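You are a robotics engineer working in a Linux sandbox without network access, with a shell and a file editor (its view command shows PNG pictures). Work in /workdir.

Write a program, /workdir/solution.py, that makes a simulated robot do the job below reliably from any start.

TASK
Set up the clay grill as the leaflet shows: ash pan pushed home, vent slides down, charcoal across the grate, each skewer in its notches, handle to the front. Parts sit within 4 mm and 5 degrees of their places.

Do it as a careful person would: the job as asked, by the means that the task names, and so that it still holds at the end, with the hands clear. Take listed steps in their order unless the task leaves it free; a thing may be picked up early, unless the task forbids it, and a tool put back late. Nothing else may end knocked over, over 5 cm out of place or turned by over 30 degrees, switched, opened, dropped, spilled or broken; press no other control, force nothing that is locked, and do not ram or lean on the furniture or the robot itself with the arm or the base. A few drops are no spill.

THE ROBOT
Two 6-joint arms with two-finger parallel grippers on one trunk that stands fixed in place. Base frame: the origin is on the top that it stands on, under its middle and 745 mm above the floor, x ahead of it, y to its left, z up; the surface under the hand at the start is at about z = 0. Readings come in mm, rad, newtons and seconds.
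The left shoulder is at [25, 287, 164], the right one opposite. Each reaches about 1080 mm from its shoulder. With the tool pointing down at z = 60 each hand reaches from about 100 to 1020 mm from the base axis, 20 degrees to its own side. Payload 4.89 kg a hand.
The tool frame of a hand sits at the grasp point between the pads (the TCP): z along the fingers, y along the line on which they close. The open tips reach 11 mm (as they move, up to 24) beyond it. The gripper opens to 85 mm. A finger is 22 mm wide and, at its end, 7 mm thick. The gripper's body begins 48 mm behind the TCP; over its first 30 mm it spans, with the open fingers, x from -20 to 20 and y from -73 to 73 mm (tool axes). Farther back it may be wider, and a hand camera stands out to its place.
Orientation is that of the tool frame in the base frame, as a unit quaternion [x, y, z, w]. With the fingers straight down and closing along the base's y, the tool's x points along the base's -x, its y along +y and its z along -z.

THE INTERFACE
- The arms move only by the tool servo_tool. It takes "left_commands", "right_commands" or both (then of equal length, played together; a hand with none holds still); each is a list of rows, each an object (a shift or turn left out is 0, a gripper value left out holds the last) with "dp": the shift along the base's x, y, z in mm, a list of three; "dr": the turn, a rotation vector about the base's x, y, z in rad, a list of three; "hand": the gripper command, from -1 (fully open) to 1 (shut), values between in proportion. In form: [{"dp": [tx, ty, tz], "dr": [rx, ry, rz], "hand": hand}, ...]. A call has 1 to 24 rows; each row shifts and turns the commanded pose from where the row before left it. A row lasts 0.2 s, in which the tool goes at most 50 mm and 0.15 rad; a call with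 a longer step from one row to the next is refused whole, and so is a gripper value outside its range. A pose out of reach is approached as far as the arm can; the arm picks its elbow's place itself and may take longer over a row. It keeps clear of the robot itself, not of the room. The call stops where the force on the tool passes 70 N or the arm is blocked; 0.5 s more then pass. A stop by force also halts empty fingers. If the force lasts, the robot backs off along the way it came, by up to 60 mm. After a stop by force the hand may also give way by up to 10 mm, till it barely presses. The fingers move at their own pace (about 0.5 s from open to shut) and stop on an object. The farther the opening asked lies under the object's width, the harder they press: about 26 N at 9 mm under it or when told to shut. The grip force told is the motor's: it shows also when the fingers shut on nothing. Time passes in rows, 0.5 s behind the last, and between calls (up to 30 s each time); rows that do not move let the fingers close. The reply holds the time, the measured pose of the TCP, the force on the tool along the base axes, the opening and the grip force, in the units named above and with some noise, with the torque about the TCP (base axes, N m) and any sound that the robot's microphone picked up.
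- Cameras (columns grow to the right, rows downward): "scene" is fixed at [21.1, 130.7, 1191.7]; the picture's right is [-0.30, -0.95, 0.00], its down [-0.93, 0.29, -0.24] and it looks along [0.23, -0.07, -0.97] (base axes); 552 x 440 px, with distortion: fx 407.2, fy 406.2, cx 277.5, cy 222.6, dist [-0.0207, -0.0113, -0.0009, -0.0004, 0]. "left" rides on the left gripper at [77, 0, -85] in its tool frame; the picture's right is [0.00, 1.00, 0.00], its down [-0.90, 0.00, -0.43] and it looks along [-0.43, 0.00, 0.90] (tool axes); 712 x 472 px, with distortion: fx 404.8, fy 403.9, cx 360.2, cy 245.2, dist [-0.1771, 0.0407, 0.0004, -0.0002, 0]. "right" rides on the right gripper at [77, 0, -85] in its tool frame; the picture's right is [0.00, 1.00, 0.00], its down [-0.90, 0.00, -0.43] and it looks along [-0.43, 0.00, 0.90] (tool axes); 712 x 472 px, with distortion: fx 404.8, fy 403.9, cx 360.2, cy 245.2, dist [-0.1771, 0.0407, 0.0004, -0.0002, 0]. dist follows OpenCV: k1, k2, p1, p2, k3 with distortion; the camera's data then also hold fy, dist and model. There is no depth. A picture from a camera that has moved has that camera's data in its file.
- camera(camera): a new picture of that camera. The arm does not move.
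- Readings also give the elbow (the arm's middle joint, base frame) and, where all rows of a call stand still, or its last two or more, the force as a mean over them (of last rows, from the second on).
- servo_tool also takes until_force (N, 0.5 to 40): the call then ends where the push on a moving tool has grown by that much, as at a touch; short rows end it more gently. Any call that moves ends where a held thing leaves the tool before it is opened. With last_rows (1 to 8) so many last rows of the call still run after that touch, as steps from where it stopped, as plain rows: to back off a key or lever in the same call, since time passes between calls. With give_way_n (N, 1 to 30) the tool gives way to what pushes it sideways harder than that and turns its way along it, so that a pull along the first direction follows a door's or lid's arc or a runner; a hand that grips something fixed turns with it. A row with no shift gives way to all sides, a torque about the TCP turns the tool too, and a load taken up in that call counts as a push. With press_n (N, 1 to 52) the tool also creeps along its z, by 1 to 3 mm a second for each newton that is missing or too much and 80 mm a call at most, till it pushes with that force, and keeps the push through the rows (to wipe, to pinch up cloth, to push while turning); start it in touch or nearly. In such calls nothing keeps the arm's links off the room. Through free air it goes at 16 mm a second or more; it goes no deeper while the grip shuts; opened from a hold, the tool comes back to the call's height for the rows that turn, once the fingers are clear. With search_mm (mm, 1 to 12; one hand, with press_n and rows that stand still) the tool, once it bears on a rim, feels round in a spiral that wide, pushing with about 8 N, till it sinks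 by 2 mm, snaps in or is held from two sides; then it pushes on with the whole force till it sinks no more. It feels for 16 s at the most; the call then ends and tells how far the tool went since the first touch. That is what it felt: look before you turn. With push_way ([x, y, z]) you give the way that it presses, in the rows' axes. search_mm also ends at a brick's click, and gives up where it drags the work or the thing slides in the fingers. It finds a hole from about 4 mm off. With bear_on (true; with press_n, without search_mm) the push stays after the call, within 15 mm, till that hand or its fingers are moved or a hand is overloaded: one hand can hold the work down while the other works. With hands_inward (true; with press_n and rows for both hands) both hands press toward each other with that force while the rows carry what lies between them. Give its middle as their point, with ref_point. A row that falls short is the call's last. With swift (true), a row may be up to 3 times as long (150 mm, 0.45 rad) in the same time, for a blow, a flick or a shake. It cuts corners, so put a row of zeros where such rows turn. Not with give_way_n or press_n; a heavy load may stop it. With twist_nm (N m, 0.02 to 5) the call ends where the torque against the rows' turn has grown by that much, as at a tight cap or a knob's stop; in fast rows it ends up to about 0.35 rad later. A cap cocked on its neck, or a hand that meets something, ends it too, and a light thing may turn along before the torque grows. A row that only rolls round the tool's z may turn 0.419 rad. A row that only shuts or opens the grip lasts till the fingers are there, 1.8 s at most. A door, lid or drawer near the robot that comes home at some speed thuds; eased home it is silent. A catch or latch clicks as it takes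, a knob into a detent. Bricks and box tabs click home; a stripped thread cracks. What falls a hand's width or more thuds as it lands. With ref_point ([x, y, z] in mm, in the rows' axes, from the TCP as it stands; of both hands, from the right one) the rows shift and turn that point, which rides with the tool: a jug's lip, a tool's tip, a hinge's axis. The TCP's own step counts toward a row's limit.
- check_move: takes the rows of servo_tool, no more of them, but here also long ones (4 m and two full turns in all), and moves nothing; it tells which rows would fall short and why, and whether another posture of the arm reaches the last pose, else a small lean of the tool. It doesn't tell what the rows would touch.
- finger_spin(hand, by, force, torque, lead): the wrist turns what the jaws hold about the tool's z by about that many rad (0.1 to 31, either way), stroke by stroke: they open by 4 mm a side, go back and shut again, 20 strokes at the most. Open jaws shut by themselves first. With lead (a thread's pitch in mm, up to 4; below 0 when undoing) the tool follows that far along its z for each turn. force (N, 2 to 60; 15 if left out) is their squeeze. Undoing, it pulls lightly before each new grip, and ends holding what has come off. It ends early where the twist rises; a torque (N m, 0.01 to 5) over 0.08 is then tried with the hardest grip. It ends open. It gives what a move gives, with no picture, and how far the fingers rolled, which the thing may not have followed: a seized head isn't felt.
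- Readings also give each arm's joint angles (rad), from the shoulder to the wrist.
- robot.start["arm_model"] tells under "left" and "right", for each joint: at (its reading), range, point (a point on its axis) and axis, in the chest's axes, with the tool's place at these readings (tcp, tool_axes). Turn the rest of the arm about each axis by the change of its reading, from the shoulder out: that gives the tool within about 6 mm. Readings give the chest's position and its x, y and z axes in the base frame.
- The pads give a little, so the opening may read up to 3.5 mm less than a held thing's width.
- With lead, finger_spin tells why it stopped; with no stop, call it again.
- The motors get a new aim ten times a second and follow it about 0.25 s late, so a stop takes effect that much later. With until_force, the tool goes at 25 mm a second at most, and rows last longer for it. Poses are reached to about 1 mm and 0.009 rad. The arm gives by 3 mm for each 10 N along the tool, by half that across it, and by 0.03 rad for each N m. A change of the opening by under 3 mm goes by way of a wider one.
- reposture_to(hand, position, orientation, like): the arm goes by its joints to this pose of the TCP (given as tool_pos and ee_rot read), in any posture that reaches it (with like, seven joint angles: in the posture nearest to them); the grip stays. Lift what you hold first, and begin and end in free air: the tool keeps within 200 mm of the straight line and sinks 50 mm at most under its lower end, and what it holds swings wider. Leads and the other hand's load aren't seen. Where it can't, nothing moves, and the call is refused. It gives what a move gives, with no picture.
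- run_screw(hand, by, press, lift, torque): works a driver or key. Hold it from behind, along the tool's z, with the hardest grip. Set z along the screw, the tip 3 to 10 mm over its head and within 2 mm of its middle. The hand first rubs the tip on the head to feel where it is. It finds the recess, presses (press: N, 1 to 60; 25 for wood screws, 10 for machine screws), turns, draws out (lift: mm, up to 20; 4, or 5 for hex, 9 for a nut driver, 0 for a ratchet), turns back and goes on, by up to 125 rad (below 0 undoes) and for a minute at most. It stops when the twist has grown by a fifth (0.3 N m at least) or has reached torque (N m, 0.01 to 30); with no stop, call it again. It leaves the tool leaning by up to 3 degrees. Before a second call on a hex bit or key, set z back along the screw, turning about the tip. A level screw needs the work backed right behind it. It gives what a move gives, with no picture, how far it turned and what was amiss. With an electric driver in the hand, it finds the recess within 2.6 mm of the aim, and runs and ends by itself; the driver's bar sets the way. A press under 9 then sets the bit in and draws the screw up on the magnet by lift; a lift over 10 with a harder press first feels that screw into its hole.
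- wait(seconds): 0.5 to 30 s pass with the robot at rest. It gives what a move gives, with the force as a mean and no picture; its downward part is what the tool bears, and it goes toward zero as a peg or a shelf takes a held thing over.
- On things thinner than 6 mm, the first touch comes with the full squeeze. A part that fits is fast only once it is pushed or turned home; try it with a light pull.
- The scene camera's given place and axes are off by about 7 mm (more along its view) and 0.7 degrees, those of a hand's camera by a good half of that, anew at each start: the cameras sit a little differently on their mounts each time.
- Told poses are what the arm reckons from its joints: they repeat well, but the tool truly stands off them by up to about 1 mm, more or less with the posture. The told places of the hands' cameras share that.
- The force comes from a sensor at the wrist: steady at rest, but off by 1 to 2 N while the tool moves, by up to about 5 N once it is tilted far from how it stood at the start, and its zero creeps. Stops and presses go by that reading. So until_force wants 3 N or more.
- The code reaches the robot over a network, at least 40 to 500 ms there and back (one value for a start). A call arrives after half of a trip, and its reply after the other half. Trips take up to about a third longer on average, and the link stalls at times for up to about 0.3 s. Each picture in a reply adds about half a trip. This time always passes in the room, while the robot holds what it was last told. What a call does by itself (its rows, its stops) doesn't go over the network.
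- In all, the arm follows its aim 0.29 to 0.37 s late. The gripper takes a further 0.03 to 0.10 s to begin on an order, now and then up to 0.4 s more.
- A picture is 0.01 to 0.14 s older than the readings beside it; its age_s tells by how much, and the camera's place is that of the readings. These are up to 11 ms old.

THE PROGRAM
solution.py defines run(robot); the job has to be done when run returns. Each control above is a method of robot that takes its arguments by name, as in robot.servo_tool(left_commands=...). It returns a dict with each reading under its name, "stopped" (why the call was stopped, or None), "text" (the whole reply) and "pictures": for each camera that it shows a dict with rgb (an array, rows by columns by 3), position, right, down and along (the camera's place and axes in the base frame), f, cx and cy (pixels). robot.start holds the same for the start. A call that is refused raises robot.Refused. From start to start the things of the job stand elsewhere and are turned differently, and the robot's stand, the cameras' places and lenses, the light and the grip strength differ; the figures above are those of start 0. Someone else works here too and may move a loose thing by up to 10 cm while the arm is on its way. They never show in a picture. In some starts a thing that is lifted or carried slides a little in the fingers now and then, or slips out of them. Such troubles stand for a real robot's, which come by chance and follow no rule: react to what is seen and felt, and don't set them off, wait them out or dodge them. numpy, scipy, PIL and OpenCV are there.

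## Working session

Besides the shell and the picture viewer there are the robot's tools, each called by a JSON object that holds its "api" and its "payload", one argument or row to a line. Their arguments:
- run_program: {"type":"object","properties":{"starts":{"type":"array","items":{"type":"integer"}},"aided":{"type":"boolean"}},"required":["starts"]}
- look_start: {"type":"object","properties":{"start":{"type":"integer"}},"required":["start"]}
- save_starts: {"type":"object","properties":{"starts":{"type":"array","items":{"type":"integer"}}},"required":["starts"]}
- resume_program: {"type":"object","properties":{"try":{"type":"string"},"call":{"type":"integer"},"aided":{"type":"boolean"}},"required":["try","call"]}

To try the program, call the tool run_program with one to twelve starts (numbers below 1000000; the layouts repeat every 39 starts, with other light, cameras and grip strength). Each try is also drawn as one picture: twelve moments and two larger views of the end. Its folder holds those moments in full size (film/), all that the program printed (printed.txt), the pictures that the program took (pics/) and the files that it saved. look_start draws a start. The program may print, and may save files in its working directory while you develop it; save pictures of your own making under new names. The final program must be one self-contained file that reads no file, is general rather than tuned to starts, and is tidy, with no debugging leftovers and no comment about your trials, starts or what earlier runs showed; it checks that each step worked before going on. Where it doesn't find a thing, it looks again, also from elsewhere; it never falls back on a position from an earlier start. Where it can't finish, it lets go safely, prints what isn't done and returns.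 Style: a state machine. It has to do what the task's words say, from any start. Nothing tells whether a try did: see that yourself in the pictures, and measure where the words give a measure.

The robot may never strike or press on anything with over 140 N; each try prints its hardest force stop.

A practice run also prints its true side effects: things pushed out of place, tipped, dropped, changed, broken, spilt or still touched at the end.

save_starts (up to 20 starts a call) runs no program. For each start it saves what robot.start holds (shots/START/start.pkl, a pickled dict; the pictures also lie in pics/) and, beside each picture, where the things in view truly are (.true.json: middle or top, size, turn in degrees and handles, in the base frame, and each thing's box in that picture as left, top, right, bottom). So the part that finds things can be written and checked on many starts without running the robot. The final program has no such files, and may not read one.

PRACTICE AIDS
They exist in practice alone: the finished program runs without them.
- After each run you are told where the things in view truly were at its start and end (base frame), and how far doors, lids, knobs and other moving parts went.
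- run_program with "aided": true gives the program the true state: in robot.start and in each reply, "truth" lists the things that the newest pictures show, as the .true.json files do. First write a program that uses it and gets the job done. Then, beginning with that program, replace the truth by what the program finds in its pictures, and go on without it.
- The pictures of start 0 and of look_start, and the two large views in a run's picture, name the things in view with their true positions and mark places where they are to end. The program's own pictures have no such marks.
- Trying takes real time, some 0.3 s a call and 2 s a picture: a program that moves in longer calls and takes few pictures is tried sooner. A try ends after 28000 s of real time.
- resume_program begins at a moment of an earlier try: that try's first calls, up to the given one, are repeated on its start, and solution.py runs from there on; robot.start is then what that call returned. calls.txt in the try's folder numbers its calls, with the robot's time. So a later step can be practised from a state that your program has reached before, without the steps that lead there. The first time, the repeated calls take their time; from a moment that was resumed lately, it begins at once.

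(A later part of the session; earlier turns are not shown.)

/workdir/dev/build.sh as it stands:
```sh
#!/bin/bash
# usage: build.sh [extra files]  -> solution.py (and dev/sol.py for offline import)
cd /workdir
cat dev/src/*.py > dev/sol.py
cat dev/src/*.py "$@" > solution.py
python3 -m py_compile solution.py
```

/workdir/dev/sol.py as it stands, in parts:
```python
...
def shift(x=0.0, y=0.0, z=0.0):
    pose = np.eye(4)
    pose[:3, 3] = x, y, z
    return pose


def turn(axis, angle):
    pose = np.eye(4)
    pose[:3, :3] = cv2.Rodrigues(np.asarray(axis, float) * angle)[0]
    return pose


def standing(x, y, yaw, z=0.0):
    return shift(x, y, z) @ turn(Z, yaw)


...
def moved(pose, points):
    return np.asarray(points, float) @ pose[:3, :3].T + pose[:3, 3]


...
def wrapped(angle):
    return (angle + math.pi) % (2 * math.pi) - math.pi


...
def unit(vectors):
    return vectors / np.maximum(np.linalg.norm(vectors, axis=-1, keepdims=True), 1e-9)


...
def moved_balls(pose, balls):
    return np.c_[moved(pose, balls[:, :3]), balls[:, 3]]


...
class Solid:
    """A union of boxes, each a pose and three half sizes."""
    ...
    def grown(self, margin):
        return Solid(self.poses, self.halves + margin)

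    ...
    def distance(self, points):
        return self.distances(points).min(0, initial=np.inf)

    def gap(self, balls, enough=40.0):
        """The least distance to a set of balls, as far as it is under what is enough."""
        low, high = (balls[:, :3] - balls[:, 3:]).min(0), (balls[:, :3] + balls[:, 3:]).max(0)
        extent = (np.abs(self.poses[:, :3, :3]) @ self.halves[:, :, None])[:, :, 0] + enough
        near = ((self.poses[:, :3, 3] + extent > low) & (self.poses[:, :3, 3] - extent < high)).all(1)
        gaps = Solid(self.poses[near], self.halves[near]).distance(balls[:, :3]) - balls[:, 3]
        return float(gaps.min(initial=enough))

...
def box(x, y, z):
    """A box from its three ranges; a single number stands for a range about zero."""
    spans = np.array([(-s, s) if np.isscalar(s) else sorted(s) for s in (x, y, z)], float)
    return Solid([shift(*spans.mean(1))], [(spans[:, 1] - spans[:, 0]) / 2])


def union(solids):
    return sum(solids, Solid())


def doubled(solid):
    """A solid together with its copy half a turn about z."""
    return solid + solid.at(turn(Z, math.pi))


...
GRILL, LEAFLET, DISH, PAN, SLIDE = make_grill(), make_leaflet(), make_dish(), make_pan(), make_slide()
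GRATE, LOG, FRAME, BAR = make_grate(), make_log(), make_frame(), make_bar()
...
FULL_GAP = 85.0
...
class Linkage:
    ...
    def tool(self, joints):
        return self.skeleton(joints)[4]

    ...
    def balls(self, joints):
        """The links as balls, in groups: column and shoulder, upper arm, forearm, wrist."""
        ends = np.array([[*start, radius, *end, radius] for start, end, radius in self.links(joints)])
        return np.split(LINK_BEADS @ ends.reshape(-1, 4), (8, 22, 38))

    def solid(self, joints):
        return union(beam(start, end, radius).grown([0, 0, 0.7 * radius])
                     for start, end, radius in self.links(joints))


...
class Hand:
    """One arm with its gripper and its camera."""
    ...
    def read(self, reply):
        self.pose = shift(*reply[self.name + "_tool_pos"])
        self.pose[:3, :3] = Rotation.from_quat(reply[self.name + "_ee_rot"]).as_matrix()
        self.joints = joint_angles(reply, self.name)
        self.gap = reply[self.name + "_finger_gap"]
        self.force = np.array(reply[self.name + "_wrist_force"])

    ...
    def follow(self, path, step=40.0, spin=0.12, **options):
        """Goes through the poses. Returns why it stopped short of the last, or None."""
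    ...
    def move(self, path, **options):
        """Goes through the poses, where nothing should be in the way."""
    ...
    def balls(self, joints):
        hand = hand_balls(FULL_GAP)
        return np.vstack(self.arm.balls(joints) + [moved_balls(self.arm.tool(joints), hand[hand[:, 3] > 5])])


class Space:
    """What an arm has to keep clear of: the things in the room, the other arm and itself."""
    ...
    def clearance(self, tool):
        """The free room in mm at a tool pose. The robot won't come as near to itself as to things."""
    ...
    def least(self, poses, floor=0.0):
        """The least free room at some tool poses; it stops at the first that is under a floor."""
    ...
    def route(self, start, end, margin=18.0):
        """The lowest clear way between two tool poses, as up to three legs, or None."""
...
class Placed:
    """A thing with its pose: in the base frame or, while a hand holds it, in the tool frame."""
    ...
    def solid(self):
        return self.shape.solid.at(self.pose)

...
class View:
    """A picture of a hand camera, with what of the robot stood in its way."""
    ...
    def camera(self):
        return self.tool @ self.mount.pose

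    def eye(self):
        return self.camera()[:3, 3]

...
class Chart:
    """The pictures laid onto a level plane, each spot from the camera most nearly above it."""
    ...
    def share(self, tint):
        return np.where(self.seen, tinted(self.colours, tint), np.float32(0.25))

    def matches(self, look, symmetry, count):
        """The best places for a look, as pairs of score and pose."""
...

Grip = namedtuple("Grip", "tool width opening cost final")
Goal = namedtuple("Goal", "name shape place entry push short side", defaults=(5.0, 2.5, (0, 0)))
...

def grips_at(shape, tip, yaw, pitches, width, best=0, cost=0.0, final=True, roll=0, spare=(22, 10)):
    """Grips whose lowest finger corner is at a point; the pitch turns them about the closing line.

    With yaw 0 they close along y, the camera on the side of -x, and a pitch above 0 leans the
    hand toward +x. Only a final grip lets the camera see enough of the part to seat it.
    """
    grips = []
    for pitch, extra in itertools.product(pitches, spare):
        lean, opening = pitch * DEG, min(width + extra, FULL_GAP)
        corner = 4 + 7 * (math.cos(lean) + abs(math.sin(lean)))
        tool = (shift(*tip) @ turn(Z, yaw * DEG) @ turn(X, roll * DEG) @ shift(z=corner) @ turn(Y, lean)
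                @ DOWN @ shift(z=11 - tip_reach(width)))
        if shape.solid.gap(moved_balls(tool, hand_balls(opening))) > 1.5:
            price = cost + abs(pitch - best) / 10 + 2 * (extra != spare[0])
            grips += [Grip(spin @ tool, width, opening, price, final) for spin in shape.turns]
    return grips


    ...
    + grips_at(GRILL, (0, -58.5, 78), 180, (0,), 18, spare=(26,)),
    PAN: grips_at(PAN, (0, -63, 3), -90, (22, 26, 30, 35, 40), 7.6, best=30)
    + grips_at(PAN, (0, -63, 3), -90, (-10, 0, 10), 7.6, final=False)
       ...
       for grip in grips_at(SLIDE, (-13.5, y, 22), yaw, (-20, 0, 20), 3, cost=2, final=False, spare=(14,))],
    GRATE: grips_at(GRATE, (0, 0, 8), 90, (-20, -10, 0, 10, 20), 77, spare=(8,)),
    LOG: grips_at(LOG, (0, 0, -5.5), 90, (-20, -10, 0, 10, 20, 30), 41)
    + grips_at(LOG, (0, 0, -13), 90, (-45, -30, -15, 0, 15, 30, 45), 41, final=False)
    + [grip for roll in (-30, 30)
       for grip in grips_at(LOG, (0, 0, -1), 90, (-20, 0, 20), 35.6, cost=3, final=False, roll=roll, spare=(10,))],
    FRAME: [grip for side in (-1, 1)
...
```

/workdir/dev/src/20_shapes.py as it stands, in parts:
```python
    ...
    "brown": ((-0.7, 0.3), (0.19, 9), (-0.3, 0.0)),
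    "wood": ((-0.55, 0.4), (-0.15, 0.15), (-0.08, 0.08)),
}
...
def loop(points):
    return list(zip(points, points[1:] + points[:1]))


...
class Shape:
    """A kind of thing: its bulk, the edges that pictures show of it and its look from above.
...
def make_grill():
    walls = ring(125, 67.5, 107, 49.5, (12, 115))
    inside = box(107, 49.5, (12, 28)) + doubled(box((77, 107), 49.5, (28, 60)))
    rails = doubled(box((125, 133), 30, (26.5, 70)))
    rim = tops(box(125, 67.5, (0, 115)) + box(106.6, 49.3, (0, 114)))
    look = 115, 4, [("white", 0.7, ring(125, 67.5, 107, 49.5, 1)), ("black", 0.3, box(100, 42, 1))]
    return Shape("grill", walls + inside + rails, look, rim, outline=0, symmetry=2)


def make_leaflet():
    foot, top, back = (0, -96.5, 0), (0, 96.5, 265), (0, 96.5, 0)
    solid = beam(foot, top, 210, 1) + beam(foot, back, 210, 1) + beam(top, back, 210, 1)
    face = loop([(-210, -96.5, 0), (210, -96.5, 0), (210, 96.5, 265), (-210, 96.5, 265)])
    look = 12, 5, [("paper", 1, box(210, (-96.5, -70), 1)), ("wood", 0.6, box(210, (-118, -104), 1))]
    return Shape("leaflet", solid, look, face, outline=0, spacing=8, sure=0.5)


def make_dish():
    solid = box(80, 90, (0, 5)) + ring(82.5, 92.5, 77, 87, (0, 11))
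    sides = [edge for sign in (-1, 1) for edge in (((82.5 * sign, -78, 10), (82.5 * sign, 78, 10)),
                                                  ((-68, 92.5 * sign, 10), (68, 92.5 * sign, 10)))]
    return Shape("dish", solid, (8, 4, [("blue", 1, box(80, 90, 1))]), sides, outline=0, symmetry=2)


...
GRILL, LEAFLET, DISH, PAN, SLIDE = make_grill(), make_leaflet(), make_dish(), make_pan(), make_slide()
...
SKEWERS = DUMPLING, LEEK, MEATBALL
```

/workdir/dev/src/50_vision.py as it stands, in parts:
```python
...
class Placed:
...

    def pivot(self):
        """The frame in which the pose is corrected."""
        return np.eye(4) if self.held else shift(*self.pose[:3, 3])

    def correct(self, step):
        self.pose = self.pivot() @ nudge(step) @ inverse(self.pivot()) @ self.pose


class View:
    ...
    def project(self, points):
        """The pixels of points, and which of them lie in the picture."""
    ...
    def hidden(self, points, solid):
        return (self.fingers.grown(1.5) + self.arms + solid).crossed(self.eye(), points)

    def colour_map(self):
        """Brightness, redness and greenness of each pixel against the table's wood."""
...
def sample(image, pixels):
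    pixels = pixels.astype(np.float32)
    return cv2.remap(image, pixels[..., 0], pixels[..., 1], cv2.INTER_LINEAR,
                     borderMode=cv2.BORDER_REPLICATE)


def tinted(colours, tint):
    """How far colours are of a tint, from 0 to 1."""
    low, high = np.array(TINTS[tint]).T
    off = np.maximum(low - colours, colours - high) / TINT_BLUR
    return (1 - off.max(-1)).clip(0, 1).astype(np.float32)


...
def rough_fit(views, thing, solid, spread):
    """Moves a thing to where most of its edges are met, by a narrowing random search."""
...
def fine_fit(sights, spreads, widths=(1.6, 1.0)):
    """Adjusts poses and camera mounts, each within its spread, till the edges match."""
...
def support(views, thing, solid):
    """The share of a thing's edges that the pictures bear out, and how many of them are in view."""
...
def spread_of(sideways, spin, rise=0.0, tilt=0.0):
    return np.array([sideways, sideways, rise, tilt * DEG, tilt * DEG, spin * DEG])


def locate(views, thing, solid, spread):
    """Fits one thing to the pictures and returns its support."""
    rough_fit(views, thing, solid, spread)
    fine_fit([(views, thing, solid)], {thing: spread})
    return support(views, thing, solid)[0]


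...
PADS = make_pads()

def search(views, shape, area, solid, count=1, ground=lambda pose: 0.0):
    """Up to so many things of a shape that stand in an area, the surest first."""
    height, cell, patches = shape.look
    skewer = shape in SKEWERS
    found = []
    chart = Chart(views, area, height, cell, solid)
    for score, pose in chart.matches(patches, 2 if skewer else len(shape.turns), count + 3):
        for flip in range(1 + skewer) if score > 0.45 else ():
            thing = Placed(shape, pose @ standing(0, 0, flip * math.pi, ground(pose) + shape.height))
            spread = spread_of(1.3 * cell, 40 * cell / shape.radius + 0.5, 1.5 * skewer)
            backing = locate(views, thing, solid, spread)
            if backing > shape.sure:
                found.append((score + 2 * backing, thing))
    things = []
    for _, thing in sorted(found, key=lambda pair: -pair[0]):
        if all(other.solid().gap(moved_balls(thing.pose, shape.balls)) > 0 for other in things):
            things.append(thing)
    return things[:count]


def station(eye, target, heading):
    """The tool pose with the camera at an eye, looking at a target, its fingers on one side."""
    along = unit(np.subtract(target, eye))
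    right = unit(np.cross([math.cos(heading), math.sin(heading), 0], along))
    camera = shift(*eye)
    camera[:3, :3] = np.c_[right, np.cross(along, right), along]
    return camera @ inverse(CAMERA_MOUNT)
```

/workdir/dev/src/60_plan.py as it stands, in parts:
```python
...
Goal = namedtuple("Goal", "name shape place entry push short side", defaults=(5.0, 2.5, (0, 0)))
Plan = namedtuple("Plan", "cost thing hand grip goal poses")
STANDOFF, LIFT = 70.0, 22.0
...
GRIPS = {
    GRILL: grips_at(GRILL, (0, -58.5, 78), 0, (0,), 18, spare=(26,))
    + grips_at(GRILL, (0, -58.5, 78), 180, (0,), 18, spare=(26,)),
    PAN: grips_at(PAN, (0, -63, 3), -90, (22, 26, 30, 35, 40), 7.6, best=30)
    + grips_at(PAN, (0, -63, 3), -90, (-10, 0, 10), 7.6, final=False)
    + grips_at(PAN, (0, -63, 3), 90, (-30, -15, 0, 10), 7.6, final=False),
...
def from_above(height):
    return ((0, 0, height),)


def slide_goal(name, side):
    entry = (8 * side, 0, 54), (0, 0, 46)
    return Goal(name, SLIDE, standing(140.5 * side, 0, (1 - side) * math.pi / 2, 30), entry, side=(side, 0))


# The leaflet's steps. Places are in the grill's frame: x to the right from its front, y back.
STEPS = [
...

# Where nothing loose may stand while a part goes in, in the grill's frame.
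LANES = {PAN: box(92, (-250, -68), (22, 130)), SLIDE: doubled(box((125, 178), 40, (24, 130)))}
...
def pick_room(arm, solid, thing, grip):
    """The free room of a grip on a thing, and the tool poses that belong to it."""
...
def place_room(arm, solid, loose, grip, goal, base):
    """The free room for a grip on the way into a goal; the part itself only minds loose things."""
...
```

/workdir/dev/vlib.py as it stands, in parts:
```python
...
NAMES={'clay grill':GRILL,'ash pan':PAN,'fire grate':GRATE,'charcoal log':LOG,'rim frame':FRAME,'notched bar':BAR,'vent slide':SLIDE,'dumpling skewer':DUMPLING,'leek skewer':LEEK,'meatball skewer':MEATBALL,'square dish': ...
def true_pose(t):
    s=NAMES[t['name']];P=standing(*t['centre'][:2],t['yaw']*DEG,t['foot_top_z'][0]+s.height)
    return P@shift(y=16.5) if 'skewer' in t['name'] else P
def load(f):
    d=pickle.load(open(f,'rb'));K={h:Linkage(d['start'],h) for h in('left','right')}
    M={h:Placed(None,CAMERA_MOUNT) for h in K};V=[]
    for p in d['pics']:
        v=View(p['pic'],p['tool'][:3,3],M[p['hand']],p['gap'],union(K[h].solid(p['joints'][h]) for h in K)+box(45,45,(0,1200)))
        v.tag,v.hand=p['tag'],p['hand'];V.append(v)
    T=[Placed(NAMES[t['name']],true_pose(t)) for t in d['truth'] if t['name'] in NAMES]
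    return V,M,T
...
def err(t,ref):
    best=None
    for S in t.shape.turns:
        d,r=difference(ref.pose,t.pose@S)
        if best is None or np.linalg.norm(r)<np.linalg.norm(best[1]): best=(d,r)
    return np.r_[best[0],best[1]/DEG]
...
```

```bash
cd /workdir/dev && cat > v7.py <<'EOF'
from vlib import *
look = [("paper", 0.6, box(210, (-96.5, -70), 1)), ("wood", 0.4, box(210, (-118, -104), 1)),
  ("paper", 0.15, box((170,210), (-96.5, -60), 1)),("paper", 0.15, box((-170,-210), (-96.5, -60), 1)),("wood", 0.3, box((220,250),(-96.5,-60),1)+box((-220,-250),(-96.5,-60),1))]
ims=[]
for f in sorted(glob.glob('../runs/011*/survey.pkl')):
    V,M,T=load(f);g0=[t for t in T if t.shape is GRILL][0];l0=[t for t in T if t.shape is LEAFLET][0]
    W=[v for v in V if v.tag=='survey' and v.eye()[1]>-450]
    ch=Chart(W,((300,920),(-500,900)),12,5,g0.solid())
    print(f[8:20],[ (round(sc,2),err(Placed(LEAFLET,P),l0)[[0,1,5]].round()) for sc,P in ch.matches(look,1,4)])
    ims.append(np.dstack([ch.share('paper'),ch.share('wood'),ch.share('black')])[::-1,:].transpose(1,0,2)[::-1])
im=np.vstack([np.hstack(ims[i:i+2]) for i in range(0,8,2)])
cv2.imwrite('a.png',cv2.resize((im*255).astype(np.uint8),None,fx=2,fy=2))
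EOF
python3 v7.py
```

```text
011_start0/s [(1.24, array([ 1.,  5., -1.])), (0.96, array([  1., -25.,  -1.])), (0.95, array([ -89., -435.,  162.])), (0.95, array([  11., -655.,  -20.]))]
011_start12/ [(1.14, array([-3.,  3., -1.])), (0.93, array([   2., -547.,  -11.])), (0.92, array([-168., -512.,  165.])), (0.9, array([   7., -522.,  -11.]))]
011_start19/ [(1.02, array([ 1.,  0., -1.])), (0.92, array([  26., -590.,  -18.])), (0.91, array([-134., -540.,  162.])), (0.9, array([-109., -460.,  162.]))]
011_start22/ [(1.12, array([ 4., -1., -1.])), (0.96, array([-26.,   4.,   8.])), (0.89, array([ 149., -496.,   -4.])), (0.89, array([ -16., -486.,  179.]))]
011_start29/ [(1.11, array([ -4., -10.,  -1.])), (0.99, array([ 1., 75., -1.])), (0.95, array([-234.,  245., -179.])), (0.95, array([-64., 245.,  -1.]))]
011_start34/ [(1.15, array([ 3., -3.,  1.])), (1.04, array([ 3., 52.,  1.])), (0.99, array([-2., 22.,  1.])), (0.97, array([ -2., -28.,   1.]))]
011_start37/ [(1.11, array([ 8., -3.,  1.])), (1.05, array([  3., -28.,  -2.])), (0.99, array([  3., -68.,   1.])), (0.97, array([ 8., 67.,  1.]))]
011_start6/s [(1.3, array([ 2.,  0., -0.])), (1.08, array([-3., 25., -0.])), (1.05, array([ -3., -25.,  -0.])), (0.95, array([ 2., 50., -0.]))]
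```

View /workdir/dev/a.png

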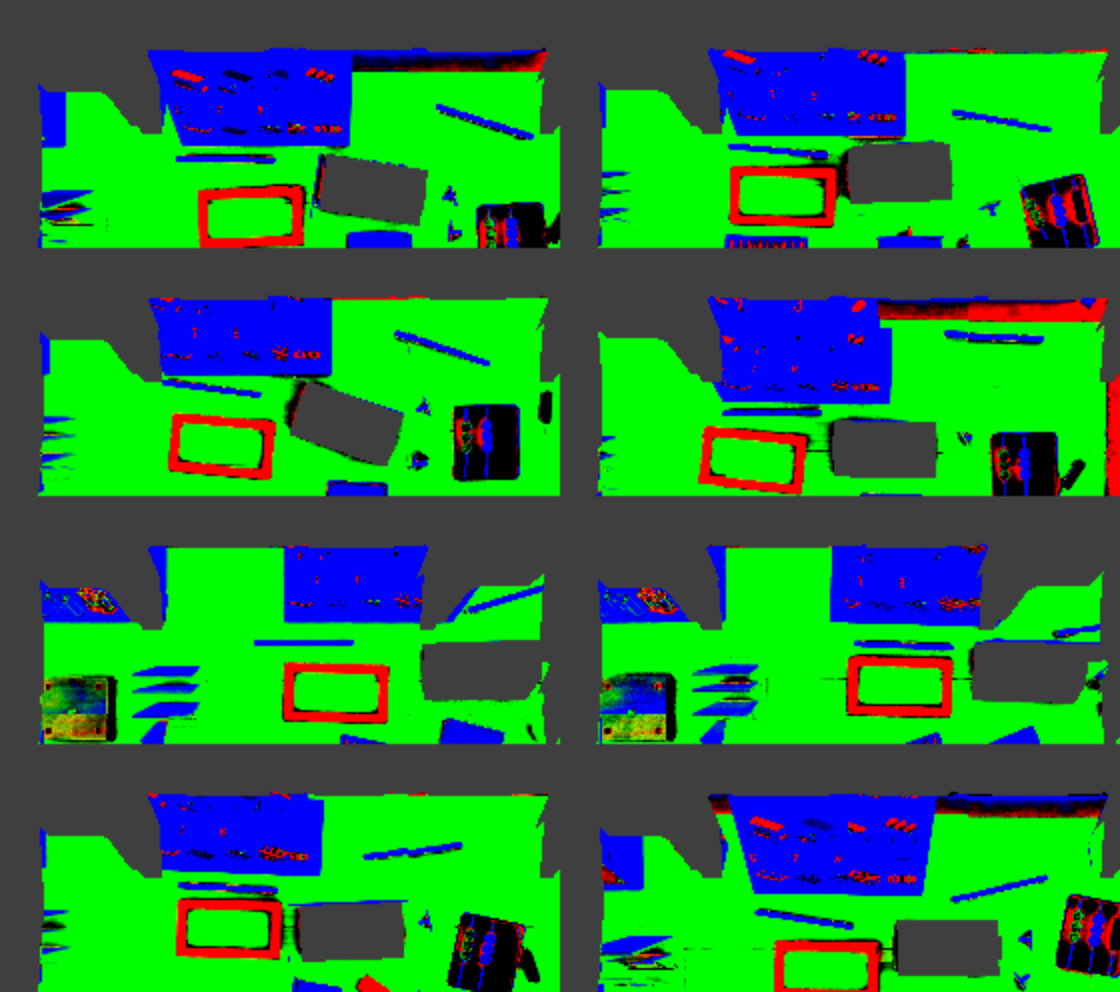

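```bash
cd /workdir/dev && python3 - <<'EOF'
import re
p='src/20_shapes.py';s=open(p).read()
old=s[s.index('    face = loop([(-210'):s.index('def make_dish')]
new='''    corners, beside = (box(x, (-96.5, -60), 1) + box(-x, (-96.5, -60), 1)
                       for x in np.array([(170, 210), (220, 250)]))
    look = 12, 5, [("paper", 0.6, box(210, (-96.5, -70), 1)), ("paper", 0.3, corners),
                   ("wood", 0.4, box(210, (-118, -104), 1)), ("wood", 0.3, beside)]
    return Shape("leaflet", solid.grown([0, 0, 0]), look, outline=0)


'''.replace('solid.grown([0, 0, 0])','solid')
s=s.replace(old,new)
s=s.replace('''    "wood": (''','''    "red": ((-9, 9), (0.1, 9), (-9, -0.2)),
    "wood": (''')
open(p,'w').write(s)

p='src/50_vision.py';s=open(p).read()
old=s[s.index('def search('):s.index('def station(')]
new='''def calibrate_by_pads(views):
    """Corrects the place of a camera on its hand by where it shows the open fingers."""
    pads = Placed(PADS, np.eye(4), held=True)
    rough_fit(views, pads, Solid(), spread_of(2.5, 0, 3))
    views[0].mount.correct(np.r_[-pads.pose[:3, 3], 0, 0, 0])


def calibrate_by_grill(views, grill):
    """Corrects a camera's mount and the grill's pose together, and returns the grill's support."""
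    pads = Placed(PADS, np.eye(4), held=True)
    rough_fit(views, grill, Solid(), spread_of(4, 2))
    spreads = {grill: spread_of(5, 2, 0.3), views[0].mount: spread_of(3, 0.4, 3, 0.4)}
    fine_fit([(views, grill, Solid()), (views[-1:], pads, Solid())], spreads, (4, 2.5, 1.6, 1, 1))
    return min(support([view], grill, Solid())[0] for view in views[-2:])


def likely_places(views, shape, area, solid, count):
    """Where in an area the pictures have the look of a shape, as pairs of score and pose."""
    height, cell, patches = shape.look
    symmetry = 2 if shape in SKEWERS else len(shape.turns)
    found = Chart(views, area, height, cell, solid).matches(patches, symmetry, count)
    return [(score, pose) for score, pose in found if score > 0.45]


def search(views, shape, area, solid, count, ground):
    """Up to so many things of a shape that stand in an area beside a solid, the surest first."""
    cell, skewer = shape.look[1], shape in SKEWERS
    spread = spread_of(1.3 * cell, 40 * cell / shape.radius + 0.5, 1.5 * skewer)
    found = []
    for score, pose in likely_places(views, shape, area, solid, count + 3):
        for flip in range(1 + skewer):
            thing = Placed(shape, pose @ standing(0, 0, flip * math.pi, ground(pose) + shape.height))
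            backing = locate(views, thing, solid, spread)
            if backing > shape.sure:
                found.append((score + 2 * backing, thing))
    things = []
    for _, thing in sorted(found, key=lambda pair: -pair[0]):
        if solid.gap(thing.balls()) > -2.5:
            things.append(thing)
            solid += thing.solid()
    return things[:count]


def front_shown(views, pose):
    """Whether the grill's side toward -y of a pose bears the red seal; None where none shows it."""
    seal = moved(pose, [(41 + x, -67.5, 79 + z) for x in (-3, 0, 3) for z in (-3, 0, 3)])
    shares = []
    for view in views:
        pixels, inside = view.project(seal)
        facing = unit(view.eye() - seal[4]) @ -pose[:3, 1]
        if facing > 0.22 and inside.all() and not view.hidden(seal, Solid()).any():
            shares.append(tinted(sample(view.colour_map(), pixels[None]), "red").mean())
    return bool(max(shares) > 0.4) if shares else None


'''
s=s.replace(old,new)
s=s.replace('''    def pivot(self):''','''    def balls(self):
        return moved_balls(self.pose, self.shape.balls)

    def pivot(self):''')
open(p,'w').write(s)
EOF
./build.sh; cat > v8.py <<'EOF'
from vlib import *
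for f in sorted(glob.glob('../runs/011*/survey.pkl')):
    V,M,T=load(f);g0=[t for t in T if t.shape is GRILL][0]
    out=[]
    for h in M:
        W=[v for v in V if v.hand==h];calibrate_by_pads(W[:3]);g=Placed(GRILL,g0.pose@standing(3,-3,0.02))
        out.append((round(calibrate_by_grill(W,g),2),err(g,g0)[[0,1,2,5]]))
    print(f[8:20],out,front_shown(V,g.pose),front_shown(V,g.pose@turn(Z,math.pi)))
    for P in (g.pose,g.pose@turn(Z,math.pi)):
      seal=moved(P,[(41,-67.5,79)])
      for v in V:
        px,ok=v.project(seal);fc=unit(v.eye()-seal[0])@-P[:3,1]
        if ok[0] and fc>0.2 and not v.hidden(seal,Solid())[0]: print('    ',round(fc,2),sample(v.colour_map(),px[None])[0,0])
EOF
python3 v8.py
```

```text
011_start0/s [(np.float64(0.99), array([-0.82,  0.26, -1.09,  0.5 ])), (np.float64(0.99), array([-1.1 ,  1.39, -1.09,  0.67]))] None False
     0.35 [ 0.09 -0.44 -0.04]
     0.34 [-0.01 -0.39 -0.04]
011_start12/ [(np.float64(0.99), array([ 0.61,  0.1 , -0.46,  0.25])), (np.float64(0.99), array([ 0.35,  0.07, -0.7 ,  0.37]))] True None
     0.43 [-0.57  0.72 -0.45]
011_start19/ [(np.float64(0.99), array([ 0.04, -0.16, -0.39,  0.29])), (np.float64(0.99), array([ 0.19,  0.57, -0.52,  0.51]))] None False
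     0.38 [ 0.02 -0.4  -0.05]
011_start22/ [(np.float64(0.99), array([ 0.23, -1.19,  0.26, -0.09])), (np.float64(0.99), array([ 0.13, -0.36, -0.41, -0.05]))] True None
     0.28 [-0.61  0.41 -0.33]
     0.24 [-0.57  0.36 -0.36]
     0.21 [-0.5   0.15 -0.27]
011_start29/ [(0.0, array([-0.48, -0.72, -0.09,  0.43])), (0.0, array([-0.18, -1.  ,  0.13,  0.39]))] True None
     0.41 [-0.92  1.27 -0.6 ]
011_start34/ [(0.0, array([ 0.32, -0.32, -0.2 , -0.24])), (0.0, array([-0.36, -0.39,  0.16, -0.35]))] True None
     0.4 [-0.75  0.75 -0.43]
011_start37/ [(np.float64(0.99), array([-0.4 ,  0.22, -0.07,  0.45])), (np.float64(0.99), array([-0.59,  0.41, -0.15,  0.52]))] True None
     0.35 [-0.66  0.52 -0.39]
     0.25 [-0.47  0.23 -0.27]
011_start6/s [(np.float64(0.99), array([ 0.22, -0.16, -0.49,  0.06])), (np.float64(0.99), array([ 0.49, -0.86, -0.81,  0.12]))] None None
```

```bash
cd /workdir/dev && mv src/60_plan.py src/62_plan.py && cat > src/60_workshop.py <<'EOF'


# ------------------------------------------------------------------------------- the workshop

TABLE, MAST = box(1500, 1500, (-60, -3)), box(45, 45, (0, 1200))
WHOLE_TABLE = (0, 820), (-880, 680)
PARKS = [np.array([swing, -0.4, 1.6, 1.2, math.pi / 2, 0]) for swing in (-0.6, -1.1, -0.1, 0.3)]


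class Workshop:
    """The table with what is known to stand on it, and the two hands, of which one works at a time."""

    def __init__(self, robot):
        self.robot = robot
        self.hands = [Hand(robot, name) for name in ("left", "right")]
        self.things = []
        self.unknown = box((330, 1500), 1500, (0, 280)) + box(1500, 1500, (0, 50))

    def other(self, hand):
        return self.hands[hand is self.hands[0]]

    def all(self, *shapes):
        return [thing for thing in self.things if thing.shape in shapes]

    def solid(self, *without):
        """The things that stand in the room, as far as they can hide others."""
        return union(thing.solid() for thing in self.things if thing.shape is not DISH and thing not in without)

    def room(self, *without):
        """All that a hand must not meet."""
        return TABLE + MAST + self.unknown + self.solid(*without) + union(t.solid() for t in self.all(DISH))

    def ground(self, pose):
        """The height of what lies under a place: the dish's floor or the table."""
        point = np.array([[*pose[:2, 3], 2.0]])
        return 5.0 * any(dish.solid().distance(point)[0] < 0 for dish in self.all(DISH))

    def space(self, hand, other_joints=None):
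        other = self.other(hand)
        other_balls = other.balls(other.joints if other_joints is None else other_joints)
        load = hand.load.balls() if hand.load else None
        return Space(hand.arm, self.room(), other_balls, [min(hand.gap, FULL_GAP)], load)

    def travel(self, hand, pose):
        """Takes a hand to a pose past the other arm as it stands. Returns whether there was a way."""
        legs = self.space(hand).route(hand.aim, pose)
        for leg in legs or ():
            hand.move(leg)
        return legs is not None

    def parks(self, hand):
        """The joint angles at which a hand can wait, the nearest first."""
        return sorted(PARKS, key=lambda joints: np.abs(joints - hand.joints).max() > 0.1)

    def park(self, hand, joints):
        return np.abs(joints - hand.joints).max() < 0.1 or self.travel(hand, hand.arm.tool(joints))

    def reach(self, hand, pose, then=()):
        """Takes a hand to a pose, with the other arm clear of it and of the poses to follow.

        Returns whether there was a way.
        """
        other = self.other(hand)
        for joints in self.parks(other):
            space = self.space(hand, joints)
            arms = Space(hand.arm, Solid(), space.other, [FULL_GAP])
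            if arms.least([pose, *then]) < 2 or space.clearance(pose) < 1:
                continue
            if space.route(hand.aim, pose) is not None and self.park(other, joints):
                return self.travel(hand, pose)
        return False

    def look(self, hand):
        picture = self.robot.camera(camera=hand.name)["pictures"][hand.name]
        arms = union(each.arm.solid(each.joints) for each in self.hands) + MAST
        return View(picture, hand.pose[:3, 3], hand.mount, hand.gap, arms)

    def look_from(self, hand, poses):
        """A view from the first of some tool poses that a hand can reach, as a list of one or none."""
        for pose in poses:
            if self.space(hand, PARKS[1]).clearance(pose) > 18 and self.reach(hand, pose):
                return [self.look(hand)]
        return []

    def look_down(self, hand, x, y, height=480.0):
        """A view of the table from above a spot or, near the arm's column, from a little farther out."""
        spot = np.array([x, y, 0.0])
        out = unit(spot - hand.arm.base * (1, 1, 0))
        return self.look_from(hand, [station(spot + height * Z + far * out, spot, heading)
                                     for heading in (0, 0.8, -0.8) for far in (0, 50, 100, 150)])

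    def look_at(self, hand, target, offset):
        """A view of a target from an offset, with the hand turned as little as may be."""
        now = hand.aim[:3, 0] * -1
        headings = sorted(np.arange(8) * math.pi / 4,
                          key=lambda way: abs(wrapped(way - math.atan2(now[1], now[0]))))
        return self.look_from(hand, [station(target + scale * np.asarray(offset), target, heading)
                                     for scale in (1, 1.3) for heading in headings])

    def find(self, views, shape, area, count):
        """Adds up to so many things of a shape from an area to what is known, and returns them."""
        found = search(views, shape, area, self.solid(), count, self.ground)
        self.things += found
        return found

    def fence(self):
        """Marks the table to the left and right of the known things as not to be entered."""
        points = np.vstack([thing.balls() for thing in self.things])
        low, high = points[:, 1].min() - 130, points[:, 1].max() + 100
        self.unknown = box((330, 1500), (high, 1500), (0, 280)) + box((330, 1500), (-1500, low), (0, 120))
EOF
python3 - <<'EOF'
p='src/62_plan.py';s=open(p).read()
s=s.replace('''Plan = namedtuple("Plan", "cost thing hand grip goal poses")''','''Plan = namedtuple("Plan", "cost thing hand grip goal base poses")''')
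old=s[s.index("# The leaflet's steps."):s.index('# Where nothing loose')]
new='''# The leaflet's steps in order. Places are in the grill's frame: x to the right from its front, y back.
GOALS = [
    Goal("ash pan", PAN, shift(0, -21.5, 28), ((0, -132, 3.5), (0, -20, 2)), side=(0, -1)),
    slide_goal("right vent slide", 1),
    slide_goal("left vent slide", -1),
    Goal("grate", GRATE, shift(z=60), from_above(72)),
    *(Goal(name + " log", LOG, shift(x, 0, 83.8), from_above(68), short=7 if x else 2.5)
      for name, x in (("left", -66), ("right", 66), ("middle", 0))),
    Goal("rim frame", FRAME, shift(z=103), from_above(30), short=9),
    *(Goal(name + " bar", BAR, shift(0, y, 118), from_above(28)) for name, y in (("back", 55), ("front", -55))),
    *(Goal(shape.name, shape, shift(x, 0, 130), from_above(30), push=4, short=3.5)
      for shape, x in zip(SKEWERS, (-66, 0, 66))),
]

'''
s=s.replace(old,new)
open(p,'w').write(s)
EOF
./build.sh; cat > p1.py <<'EOF'
from vlib import *
class R: pass
def shop_for(n):
    r=R();r.start=pickle.load(open(f'../shots/{n}/start.pkl','rb'))
    import json
    T={}
    for f in glob.glob(f'../shots/{n}/pics/*.true.json'):
        d=json.load(open(f))
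        for t in (d if isinstance(d,list) else d['things']):
            if t['name'] in NAMES and not (t['name']=='leaflet' and t['centre'][1]>420): T[(t['name'],tuple(t['centre']))]=t
    shop=Workshop(r);shop.things=[Placed(NAMES[t['name']],true_pose(t)) for t in T.values()];shop.fence()
    return shop
if __name__=='__main__':
  for n in map(int,sys.argv[1:]):
    shop=shop_for(n);g=shop.all(GRILL)[0];seated=[g]
    for goal in GOALS:
        th=[t for t in shop.all(goal.shape) if t not in seated]
        if not th: continue
        t=th[0];solid=shop.room(t);loose=union(x.solid() for x in shop.things if x not in seated and x is not t)
        t0=time.time();out=[]
        for h in shop.hands:
            A=[(pick_room(h.arm,solid,t,gr)[0],max(place_room(h.arm,solid,loose,gr,goal._replace(place=goal.place@sp),g.pose)[0] for sp in t.shape.turns),gr.final) for gr in GRIPS[t.shape]]
            A=np.array(A);F=A[A[:,2]>0]
            out.append(f'{h.name[0]} pick {(A[:,0]>1.5).sum():2}/{(F[:,0]>1.5).sum():2} {A[:,0].max():5.1f} place {(F[:,1]>0).sum():2} {F[:,1].max():5.1f} both {((F[:,0]>1.5)&(F[:,1]>0)).sum():2}')
        print(n,goal.name.ljust(17),len(GRIPS[t.shape]),' | '.join(out),round(time.time()-t0,1))
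        t.pose=g.pose@goal.place;seated.append(t)
EOF
ls ../shots/1/pics; head -c 400 ../shots/1/pics/000_scene.true.json; python3 p1.py 1 6 29
```

```text
000_left.json
000_left.png
000_left.true.json
000_right.json
000_right.png
000_right.true.json
000_scene.json
000_scene.png
000_scene.true.json
{"time_s": 0.0, "things": [{"name": "clay grill", "centre": [467.0, 40.0, 58.0], "size": [266.0, 135.0, 115.0], "yaw": -95.0, "tilt": 0, "foot_top_z": [0.0, 115.0], "box": [185, 173, 297, 263]}, {"name": "ash pan", "centre": [300.0, 62.0, 15.0], "size": [160.0, 144.0, 30.0], "yaw": -89.0, "tilt": 0, "foot_top_z": [0.0, 30.0], "box": [225, 247, 297, 313]}, {"name": "fire grate", "centre": [272.0, 31 ash pan           24 l pick 14/ 2   6.0 place  8   3.7 both  2 | r pick 12/ 0   6.0 place  2   3.7 both  0 0.3
1 right vent slide  26 l pick 24/ 8  25.0 place  4   0.4 both  4 | r pick 23/ 8  25.0 place  4   0.4 both  4 0.4
1 left vent slide   26 l pick 10/ 0  25.0 place  4   0.4 both  0 | r pick 10/ 0  25.0 place  4   0.4 both  0 0.3
1 grate             10 l pick  4/ 4  10.9 place 10  29.5 both  4 | r pick  0/ 0  -1.7 place 10  29.5 both  0 0.2
1 left log          64 l pick 20/ 6  15.1 place 24   3.3 both  6 | r pick 28/10  15.2 place 24   3.3 both 10 0.9
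1 right log         64 l pick 44/18  15.3 place 24   3.3 both 18 | r pick 54/24  15.3 place 24   3.3 both 24 0.9
1 middle log        64 l pick  1/ 0   3.7 place 24   4.1 both  0 | r pick 12/ 2  15.1 place 24   4.1 both  2 1.0
1 rim frame         24 l pick 16/16   6.9 place 24   1.4 both 16 | r pick 12/12   6.9 place 24   1.4 both 12 0.4
1 back bar          32 l pick 24/24   6.0 place 32   3.0 both 24 | r pick 16/16   6.0 place 32   3.0 both 16 0.5
1 front bar         32 l pick 20/20   6.0 place 32   3.0 both 20 | r pick 32/32   6.0 place 32   3.0 both 32 0.5
1 dumpling skewer   18 l pick 10/10   5.0 place 18   6.5 both 10 | r pick  6/ 6   5.0 place 18   6.5 both  6 0.2
1 leek skewer       18 l pick  4/ 4   2.9 place 18   6.5 both  4 | r pick  6/ 6   3.0 place 18   6.5 both  6 0.2
1 meatball skewer   18 l pick 16/16   5.0 place 18   6.5 both 16 | r pick 16/16   5.0 place 18   6.5 both 16 0.2
6 ash pan           24 l pick  8/ 0   5.9 place  0  -3.4 both  0 | r pick  8/ 0   5.9 place  2   0.8 both  0 0.3
6 right vent slide  26 l pick  9/ 4  13.6 place  4   0.4 both  4 | r pick 23/ 8  25.0 place  4   0.4 both  4 0.4
6 left vent slide   26 l pick 10/ 0  19.4 place  4   0.4 both  0 | r pick  6/ 0  19.4 place  4   0.4 both  0 0.3
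6 grate             10 l pick  2/ 2  10.9 place 10  29.5 both  2 | r pick 10/10  11.0 place 10  29.5 both 10 0.2
6 left log          64 l pick 42/18  15.3 place 24   3.3 both 18 | r pick 26/10  15.2 place 24   3.3 both 10 0.9
6 rim frame         24 l pick 16/16   6.9 place 24   1.4 both 16 | r pick 16/16   6.9 place 24   1.4 both 16 0.4
6 back bar          32 l pick 20/20   6.0 place 32   3.0 both 20 | r pick 24/24   6.0 place 32   3.0 both 24 0.5
6 front bar         32 l pick 16/16   6.0 place 32   3.0 both 16 | r pick 24/24   6.0 place 32   3.0 both 24 0.6
6 dumpling skewer   18 l pick  0/ 0  -2.1 place 18   6.5 both  0 | r pick 12/12   5.0 place 18   6.5 both 12 0.2
6 leek skewer       18 l pick  0/ 0 -39.1 place 18   6.5 both  0 | r pick 12/12   3.0 place 18   6.5 both 12 0.2
6 meatball skewer   18 l pick  4/ 4   5.0 place 18   6.5 both  4 | r pick  6/ 6   5.0 place 18   6.5 both  6 0.2
29 ash pan           24 l pick 20/10   6.0 place  0 -14.5 both  0 | r pick  4/ 0   5.9 place  0  -inf both  0 0.2
29 right vent slide  26 l pick  1/ 0   4.2 place  0  -inf both  0 | r pick 23/ 8  25.0 place  4   0.4 both  4 0.3
29 left vent slide   26 l pick  0/ 0  -0.1 place  4   0.4 both  0 | r pick 12/ 0  24.9 place  4   0.4 both  0 0.3
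29 grate             10 l pick 10/10  11.0 place 10  29.5 both 10 | r pick 10/10  11.0 place 10  29.5 both 10 0.2
29 left log          64 l pick  1/ 0   1.7 place 24   3.3 both  0 | r pick  8/ 0   7.6 place 24   3.3 both  0 0.7
29 right log         64 l pick  0/ 0 -41.9 place 12   3.3 both  0 | r pick  6/ 0   7.4 place 24   3.3 both  0 0.6
29 middle log        64 l pick  0/ 0  -inf place 20   4.1 both  0 | r pick 58/24  15.3 place 24   4.1 both 24 0.8
29 rim frame         24 l pick 12/12   6.9 place 24   1.4 both 12 | r pick 24/24   6.9 place 24   1.4 both 24 0.4
29 back bar          32 l pick 16/16   6.0 place 32   3.0 both 16 | r pick 32/32   6.0 place 32   3.0 both 32 0.5
29 front bar         32 l pick  0/ 0   1.2 place 32   3.0 both  0 | r pick 32/32   6.0 place 32   3.0 both 32 0.5
29 dumpling skewer   18 l pick  0/ 0  -inf place 18   6.5 both  0 | r pick 18/18  13.0 place 14   6.5 both 14 0.2
29 leek skewer       18 l pick  0/ 0  -inf place 14   6.5 both  0 | r pick 16/16   5.0 place  6   6.3 both  6 0.1
29 meatball skewer   18 l pick  0/ 0  -inf place  4   4.0 both  0 | r pick 14/14  13.0 place 16   6.5 both 12 0.1
```

```bash
cd /workdir/dev && python3 - <<'EOF'
p='src/20_shapes.py';s=open(p).read()
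s=s.replace('''    rails = doubled(box((125, 133), 30, (26.5, 70)))
''','''    rails = doubled(union(box((125, 133), y, (26.5, top)) for y, top in ((20, 30), ((20, 30), 70), ((-30, -20), 70))))
''')
open(p,'w').write(s)
p='src/62_plan.py';s=open(p).read()
s=s.replace('''Grip = namedtuple("Grip", "tool width opening cost final")''','''Grip = namedtuple("Grip", "tool width opening cost")''')
s=s.replace("cost=0.0, final=True, roll=0","cost=0.0, roll=0")
s=s.replace('''    hand toward +x. Only a final grip lets the camera see enough of the part to seat it.
''','''    hand toward +x. A grip costs more the less the camera sees of the part in it.
''')
s=s.replace("opening, price, final)","opening, price)")
old=s[s.index('    PAN: grips_at'):s.index('    GRATE: grips_at')]
new='''    PAN: grips_at(PAN, (0, -63, 3), -90, (-10, 0, 10, 18, 22, 26, 30, 35, 40), 7.6, best=30)
    + grips_at(PAN, (0, -63, 3), 90, (-30, -22, -15, -8, 0, 10), 7.6, best=-20, cost=3),
    SLIDE: grips_at(SLIDE, (7, 0, 8), 0, (-15, 0, 10, 20, 25, 30, 35), 10, best=25, spare=(18, 10))
    + grips_at(SLIDE, (7, 0, 8), 180, (-30, -20, -10, 0, 15), 10, best=-15, cost=3, spare=(18, 10))
    + [grip for y in (-18, 18) for yaw in (-90, 90)
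       for grip in grips_at(SLIDE, (-13.5, y, 22), yaw, (-20, 0, 20), 3, cost=6, spare=(14,))],
'''
s=s.replace(old,new)
s=s.replace("41, final=False)","41)").replace("cost=3, final=False, roll","cost=3, roll")
open(p,'w').write(s)
EOF
./build.sh; cat > p2.py <<'EOF'
from p1 import *
def desc(gr):
    z=gr.tool[:3,2];x=gr.tool[:3,0]
    return f'{"cam+" if (x[1] if sh is PAN else -x[0])>0 else "cam-"}{round(math.degrees(math.asin(z[1] if sh is PAN else -z[0])))}'
for n in range(39):
    shop=shop_for(n);g=shop.all(GRILL)[0];seated=[g]
    for goal in GOALS[:3]:
        sh=goal.shape
        t=[t for t in shop.all(goal.shape) if t not in seated][0];solid=shop.room(t);loose=union(x.solid() for x in shop.things if x not in seated and x is not t)
        out=[]
        for h in shop.hands:
            o={}
            for gr in GRIPS[sh]:
                a=pick_room(h.arm,solid,t,gr)[0]>2;b=place_room(h.arm,solid,loose,gr,goal,g.pose)[0]>2
                if b: o[desc(gr)]=o.get(desc(gr),False) or a
            out.append(h.name[0]+' '+' '.join(k.replace('cam','').replace('+','g').replace('-','o',1)+'*'*int(v) for k,v in o.items()).ljust(50))
        print(n,goal.name[:5],' | '.join(out))
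        t.pose=g.pose@goal.place;seated.append(t)
EOF
python3 p2.py > p2.txt; grep 'ash p' p2.txt; grep -v 'ash p' p2.txt | head -40
```

```text
0 ash p l                                                    | r                                                   
1 ash p l g10* g18* g22* g26 g30 g35 o30 o22* o15*           | r g10* g18 g22 o22 o15*                             
2 ash p l g10* g18* g22 g26 g30 g35 o30 o22 o15*             | r g10* g18 g22 o22 o15                              
3 ash p l g10* g18 g22 o22 o15*                              | r g10* g18* g22* o22* o15*                          
4 ash p l g10* g18* g22 g26 o22 o15*                         | r g10* g18 g22 g26 o22 o15                          
5 ash p l g10* g18* g22* g26* g30* g35* o30* o22* o15*       | r g10* g18* g22* g26* o22* o15*                     
6 ash p l g10                                                | r g10 g18 o15*                                      
7 ash p l g10* g18 g22 g26 o22 o15                           | r g10* g18* o15*                                    
8 ash p l g10* g18* g22* g26 g30 o30 o22* o15*               | r g10* g18 o15                                      
9 ash p l g10 g18 g22 o22 o15                                | r g10* g18* g22* g26* g30* o30* o22* o15*           
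10 ash p l g10* g18* g22* g26 g30 g35 g40 o30 o22* o15*       | r g10* g18 g22 g26 g30 o30 o22 o15*                 
11 ash p l g10* g18* g22* g26* g30* o30* o22* o15*            | r g10* g18* g22* o22* o15*                          
12 ash p l g10 g18 g22 g26 g30 g35 o30 o22 o15                | r g10 g18 g22 g26 o22 o15                           
13 ash p l g10* g18 g22 g26 g30 g35 o30 o22 o15*              | r g10* g18 g22 g26 o22 o15                          
14 ash p l                                                    | r                                                   
15 ash p l g10* g18* g22 g26 g30 o30 o22 o15*                 | r g10                                               
16 ash p l g10* g18 g22 g26 g30 o30 o22 o15                   | r g10* g18 g22 g26 g30 g35 g40 o30 o22 o15*         
17 ash p l g10* g18 g22 g26 g30 o30 o22 o15                   | r g10* g18 g22 o22 o15                              
18 ash p l g10* g18* g22* g26* g30* g35* g40* o30* o22* o15*  | r g10* g18 g22 g26 g30 o30 o22 o15                  
19 ash p l g10* g18 g22 g26                                   | r g10* g18 g22 g26 g30 g35 g40 o30 o22 o15          
20 ash p l g10* g18 g22 g26 g30 g35 o30 o22 o15               | r g10* g18 g22 g26 o22 o15                          
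21 ash p l g10* g18* g22* g26 g30 g35 g40 o30 o22* o15*       | r g10* g18 g22 g26 g30 o30 o22 o15*                 
22 ash p l g10* g18 g22 g26 o22 o15                           | r g10                                               
23 ash p l                                                    | r                                                   
24 ash p l g10* g18 g22 g26 g30 o30 o22 o15*                  | r g10* g18 g22 o22 o15                              
25 ash p l g10* g18* g22* g26* g30* g35* g40* o30* o22* o15*  | r g10* g18* g22 g26 g30 o30 o22 o15*                
26 ash p l g10* g18* g22* o22* o15*                           | r g10* g18* g22* g26 g30 g35 o30 o22* o15*          
27 ash p l g10* g18 g22 g26 o22 o15                           | r g10* g18 g22 g26 g30 o30 o22 o15                  
28 ash p l g10* g18* g22 g26 g30 g35 o30 o22 o15*             | r g10* g18 g22 g26 o22 o15                          
29 ash p l                                                    | r                                                   
30 ash p l g10* g18 g22 o22 o15                               | r g10* g18* g22 g26 g30 g35 g40 o30 o22 o15*        
31 ash p l g10* g18 g22 g26 o22 o15*                          | r g10* g18 g22 o22 o15                              
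32 ash p l g10* g18 g22 o22 o15                               | r g10* g18 g22 g26 g30 o30 o22 o15                  
33 ash p l g10* g18* g22* g26* g30* o30* o22* o15*            | r g10* g18* g22* g26* o22* o15*                     
34 ash p l g10* g18 o15                                       | r                                                   
35 ash p l g10* g18 g22 g26 o22 o15                           | r g10 g18 o15                                       
36 ash p l                                                    | r                                                   
37 ash p l                                                    | r                                                   
38 ash p l                                                    | r g10 g18 g22 g26 g30 g35 g40                       
0 right l g0* g10 g20 g25 g30 g35 o30 o20 o10 o0*            | r g0* g10* g20* g25* g30* g35* o30* o20* o10* o0*   
0 left  l g0* g10 g20 g25 g30 g35 o30 o20 o10 o0             | r g0* g10 g20 g25 g30 g35 o30 o20 o10 o0            
1 right l g0* g10* g20* g25* g30* g35* o30* o20* o10* o0*    | r g0* g10* g20* g25* g30* g35* o30* o20* o10* o0*   
1 left  l g0* g10 g20 g25 g30 g35 o30 o20 o10 o0             | r g0* g10 g20 g25 g30 o30 o20 o10 o0                
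2 right l g0* g10* g20 g25 g30 g35 o30 o20 o10* o0*          | r g0* g10* g20* g25* g30* g35 o30* o20* o10* o0*    
2 left  l g0 g10 g20 g25 g30 g35 o30 o20 o10 o0              | r g0 g10 g20 g25 g30 o30 o20 o10 o0                 
3 right l g0 g10 o10 o0                                      | r g0* g10* g20* g25* g30* g35* o30* o20* o10* o0*   
3 left  l g0* g10 g20 g25 g30 g35 o30 o20 o10 o0             | r g0* g10 g20 g25 g30 g35 o30 o20 o10 o0            
4 right l g0* g10* g20 g25 g30 g35 o30 o20 o10* o0*          | r g0* g10* g20* g25* g30* g35 o30* o20* o10* o0*    
4 left  l g0* g10* g20 g25 g30 g35 o30 o20 o10 o0            | r g0* g10* g20 g25 g30 g35 o30 o20 o10 o0           
5 right l g0 g10* g20* g25* g30 g35 o30 o20* o10* o0*        | r g0 g10* g20* g25* g30* g35 o30* o20* o10* o0*     
5 left  l g0 g10 g20 g25 g30 g35 o30 o20 o10 o0              | r g0 g10 g20 g25 g30 o30 o20 o10 o0                 
6 right l g0 g10 g20* g25* g30 o30 o20 o10 o0                | r g0* g10* g20* g25* g30* g35* o30* o20* o10* o0*   
6 left  l g0* g10 g20 g25 g30 g35 o30 o20 o10 o0             | r g0* g10 g20 g25 g30 g35 o30 o20 o10 o0            
7 right l g0* g10* g20* g25* g30* g35* o30* o20* o10* o0*    | r g0* g10* g20* g25* g30* g35* o30* o20* o10* o0*   
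7 left  l g0 g10 g20 g25 g30 g35 o30 o20 o10 o0              | r g0 g10 g20 g25 g30 g35 o30 o20 o10 o0             
8 right l g0 g10 g20* g25* g30* g35* o30 o20 o10 o0          | r g0 g10 g20* g25* g30* g35* o30* o20* o10 o0       
8 left  l g0 g10 g20 g25 g30 g35 o30 o20 o10 o0              | r g0 g10 g20 g25 g30 o30 o20 o10 o0                 
9 right l g0* g10* g20 g25 o20 o10* o0*                      | r g0* g10* g20 g25 g30 g35 o30 o20 o10 o0           
9 left  l g0 g10 g20 g25 g30 g35 o30 o20 o10 o0              | r g0 g10 g20 g25 g30 g35 o30 o20 o10 o0             
10 right l g0* g10* g20* g25* g30* g35* o30* o20* o10* o0*    | r g0* g10* g20* g25* g30* g35* o30* o20* o10* o0*   
10 left  l g0 g10 g20 g25 g30 g35 o30 o20 o10 o0              | r g0 g10 g20 g25 g30 o30 o20 o10 o0                 
11 right l g0* g10* g20* g25* g30* g35* o30* o20* o10* o0*    | r g0* g10* g20* g25* g30* g35* o30* o20* o10* o0*   
11 left  l g0 g10 g20 g25 g30 g35 o30 o20 o10 o0              | r g0 g10 g20 g25 g30 g35 o30 o20 o10 o0             
12 right l g0 g10 g20 g25 g30 g35 o30* o20* o10* o0*          | r g0* g10* g20* g25* g30* g35* o30* o20* o10* o0*   
12 left  l g0* g10* g20* g25* g30* g35 o30* o20* o10* o0*     | r g0 g10 g20 g25 g30 o30* o20* o10* o0*             
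13 right l g0* g10* g20* g25* g30 g35 o30 o20* o10* o0*       | r g0* g10* g20* g25* g30* g35* o30* o20* o10* o0*   
13 left  l g0* g10* g20* g25* g30* g35* o30* o20* o10* o0*    | r g0* g10* g20* g25* g30* o30* o20* o10* o0*        
14 right l                                                    | r g0* g10* g20* g25* g30* g35* o30* o20* o10* o0*   
14 left  l g0 g10 g20 g25 g30 o30 o20 o10 o0                  | r g0* g10 g20 g25 g30 g35 o30 o20 o10 o0            
15 right l g0* g10* g20* g25 g30 g35 o30 o20* o10* o0*        | r g0* g10* g20* g25* g30* g35* o30* o20* o10* o0*   
15 left  l g0* g10* g20 g25 g30 g35 o30 o20 o10 o0            | r g0* g10* g20 g25 o20 o10 o0                       
16 right l g0* g10 g20 o20 o10 o0                             | r g0* g10* g20* g25* g30* g35* o30* o20* o10* o0*   
16 left  l g0* g10* g20 g25 g30 g35 o30 o20 o10* o0*          | r g0* g10* g20* g25* g30* g35* o30 o20 o10 o0       
17 right l g0* g10* g20* g25* g30* g35* o30* o20* o10* o0*    | r g0* g10* g20* g25* g30* g35* o30* o20* o10* o0*   
17 left  l g0* g10* g20* g25* g30* g35 o30* o20* o10* o0*     | r g0* g10* g20* g25* g30* g35* o30* o20* o10* o0*   
18 right l g0* g10* g20* g25* g30* g35* o30* o20* o10* o0*    | r g0* g10* g20* g25* g30 g35 o30 o20* o10* o0*      
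18 left  l g0* g10* g20 g25 g30 g35 o30 o20 o10 o0            | r g0* g10* g20 g25 o20 o10 o0                       
19 right l g0 g10* g20* g25* g30* g35* o30* o20* o10* o0*     | r g0 g10* g20* o20* o10* o0*                        
19 left  l g0 g10 g20 g25 g30 g35 o30 o20 o10 o0              | r g0 g10 g20 g25 g30 g35 o30 o20 o10 o0             
```

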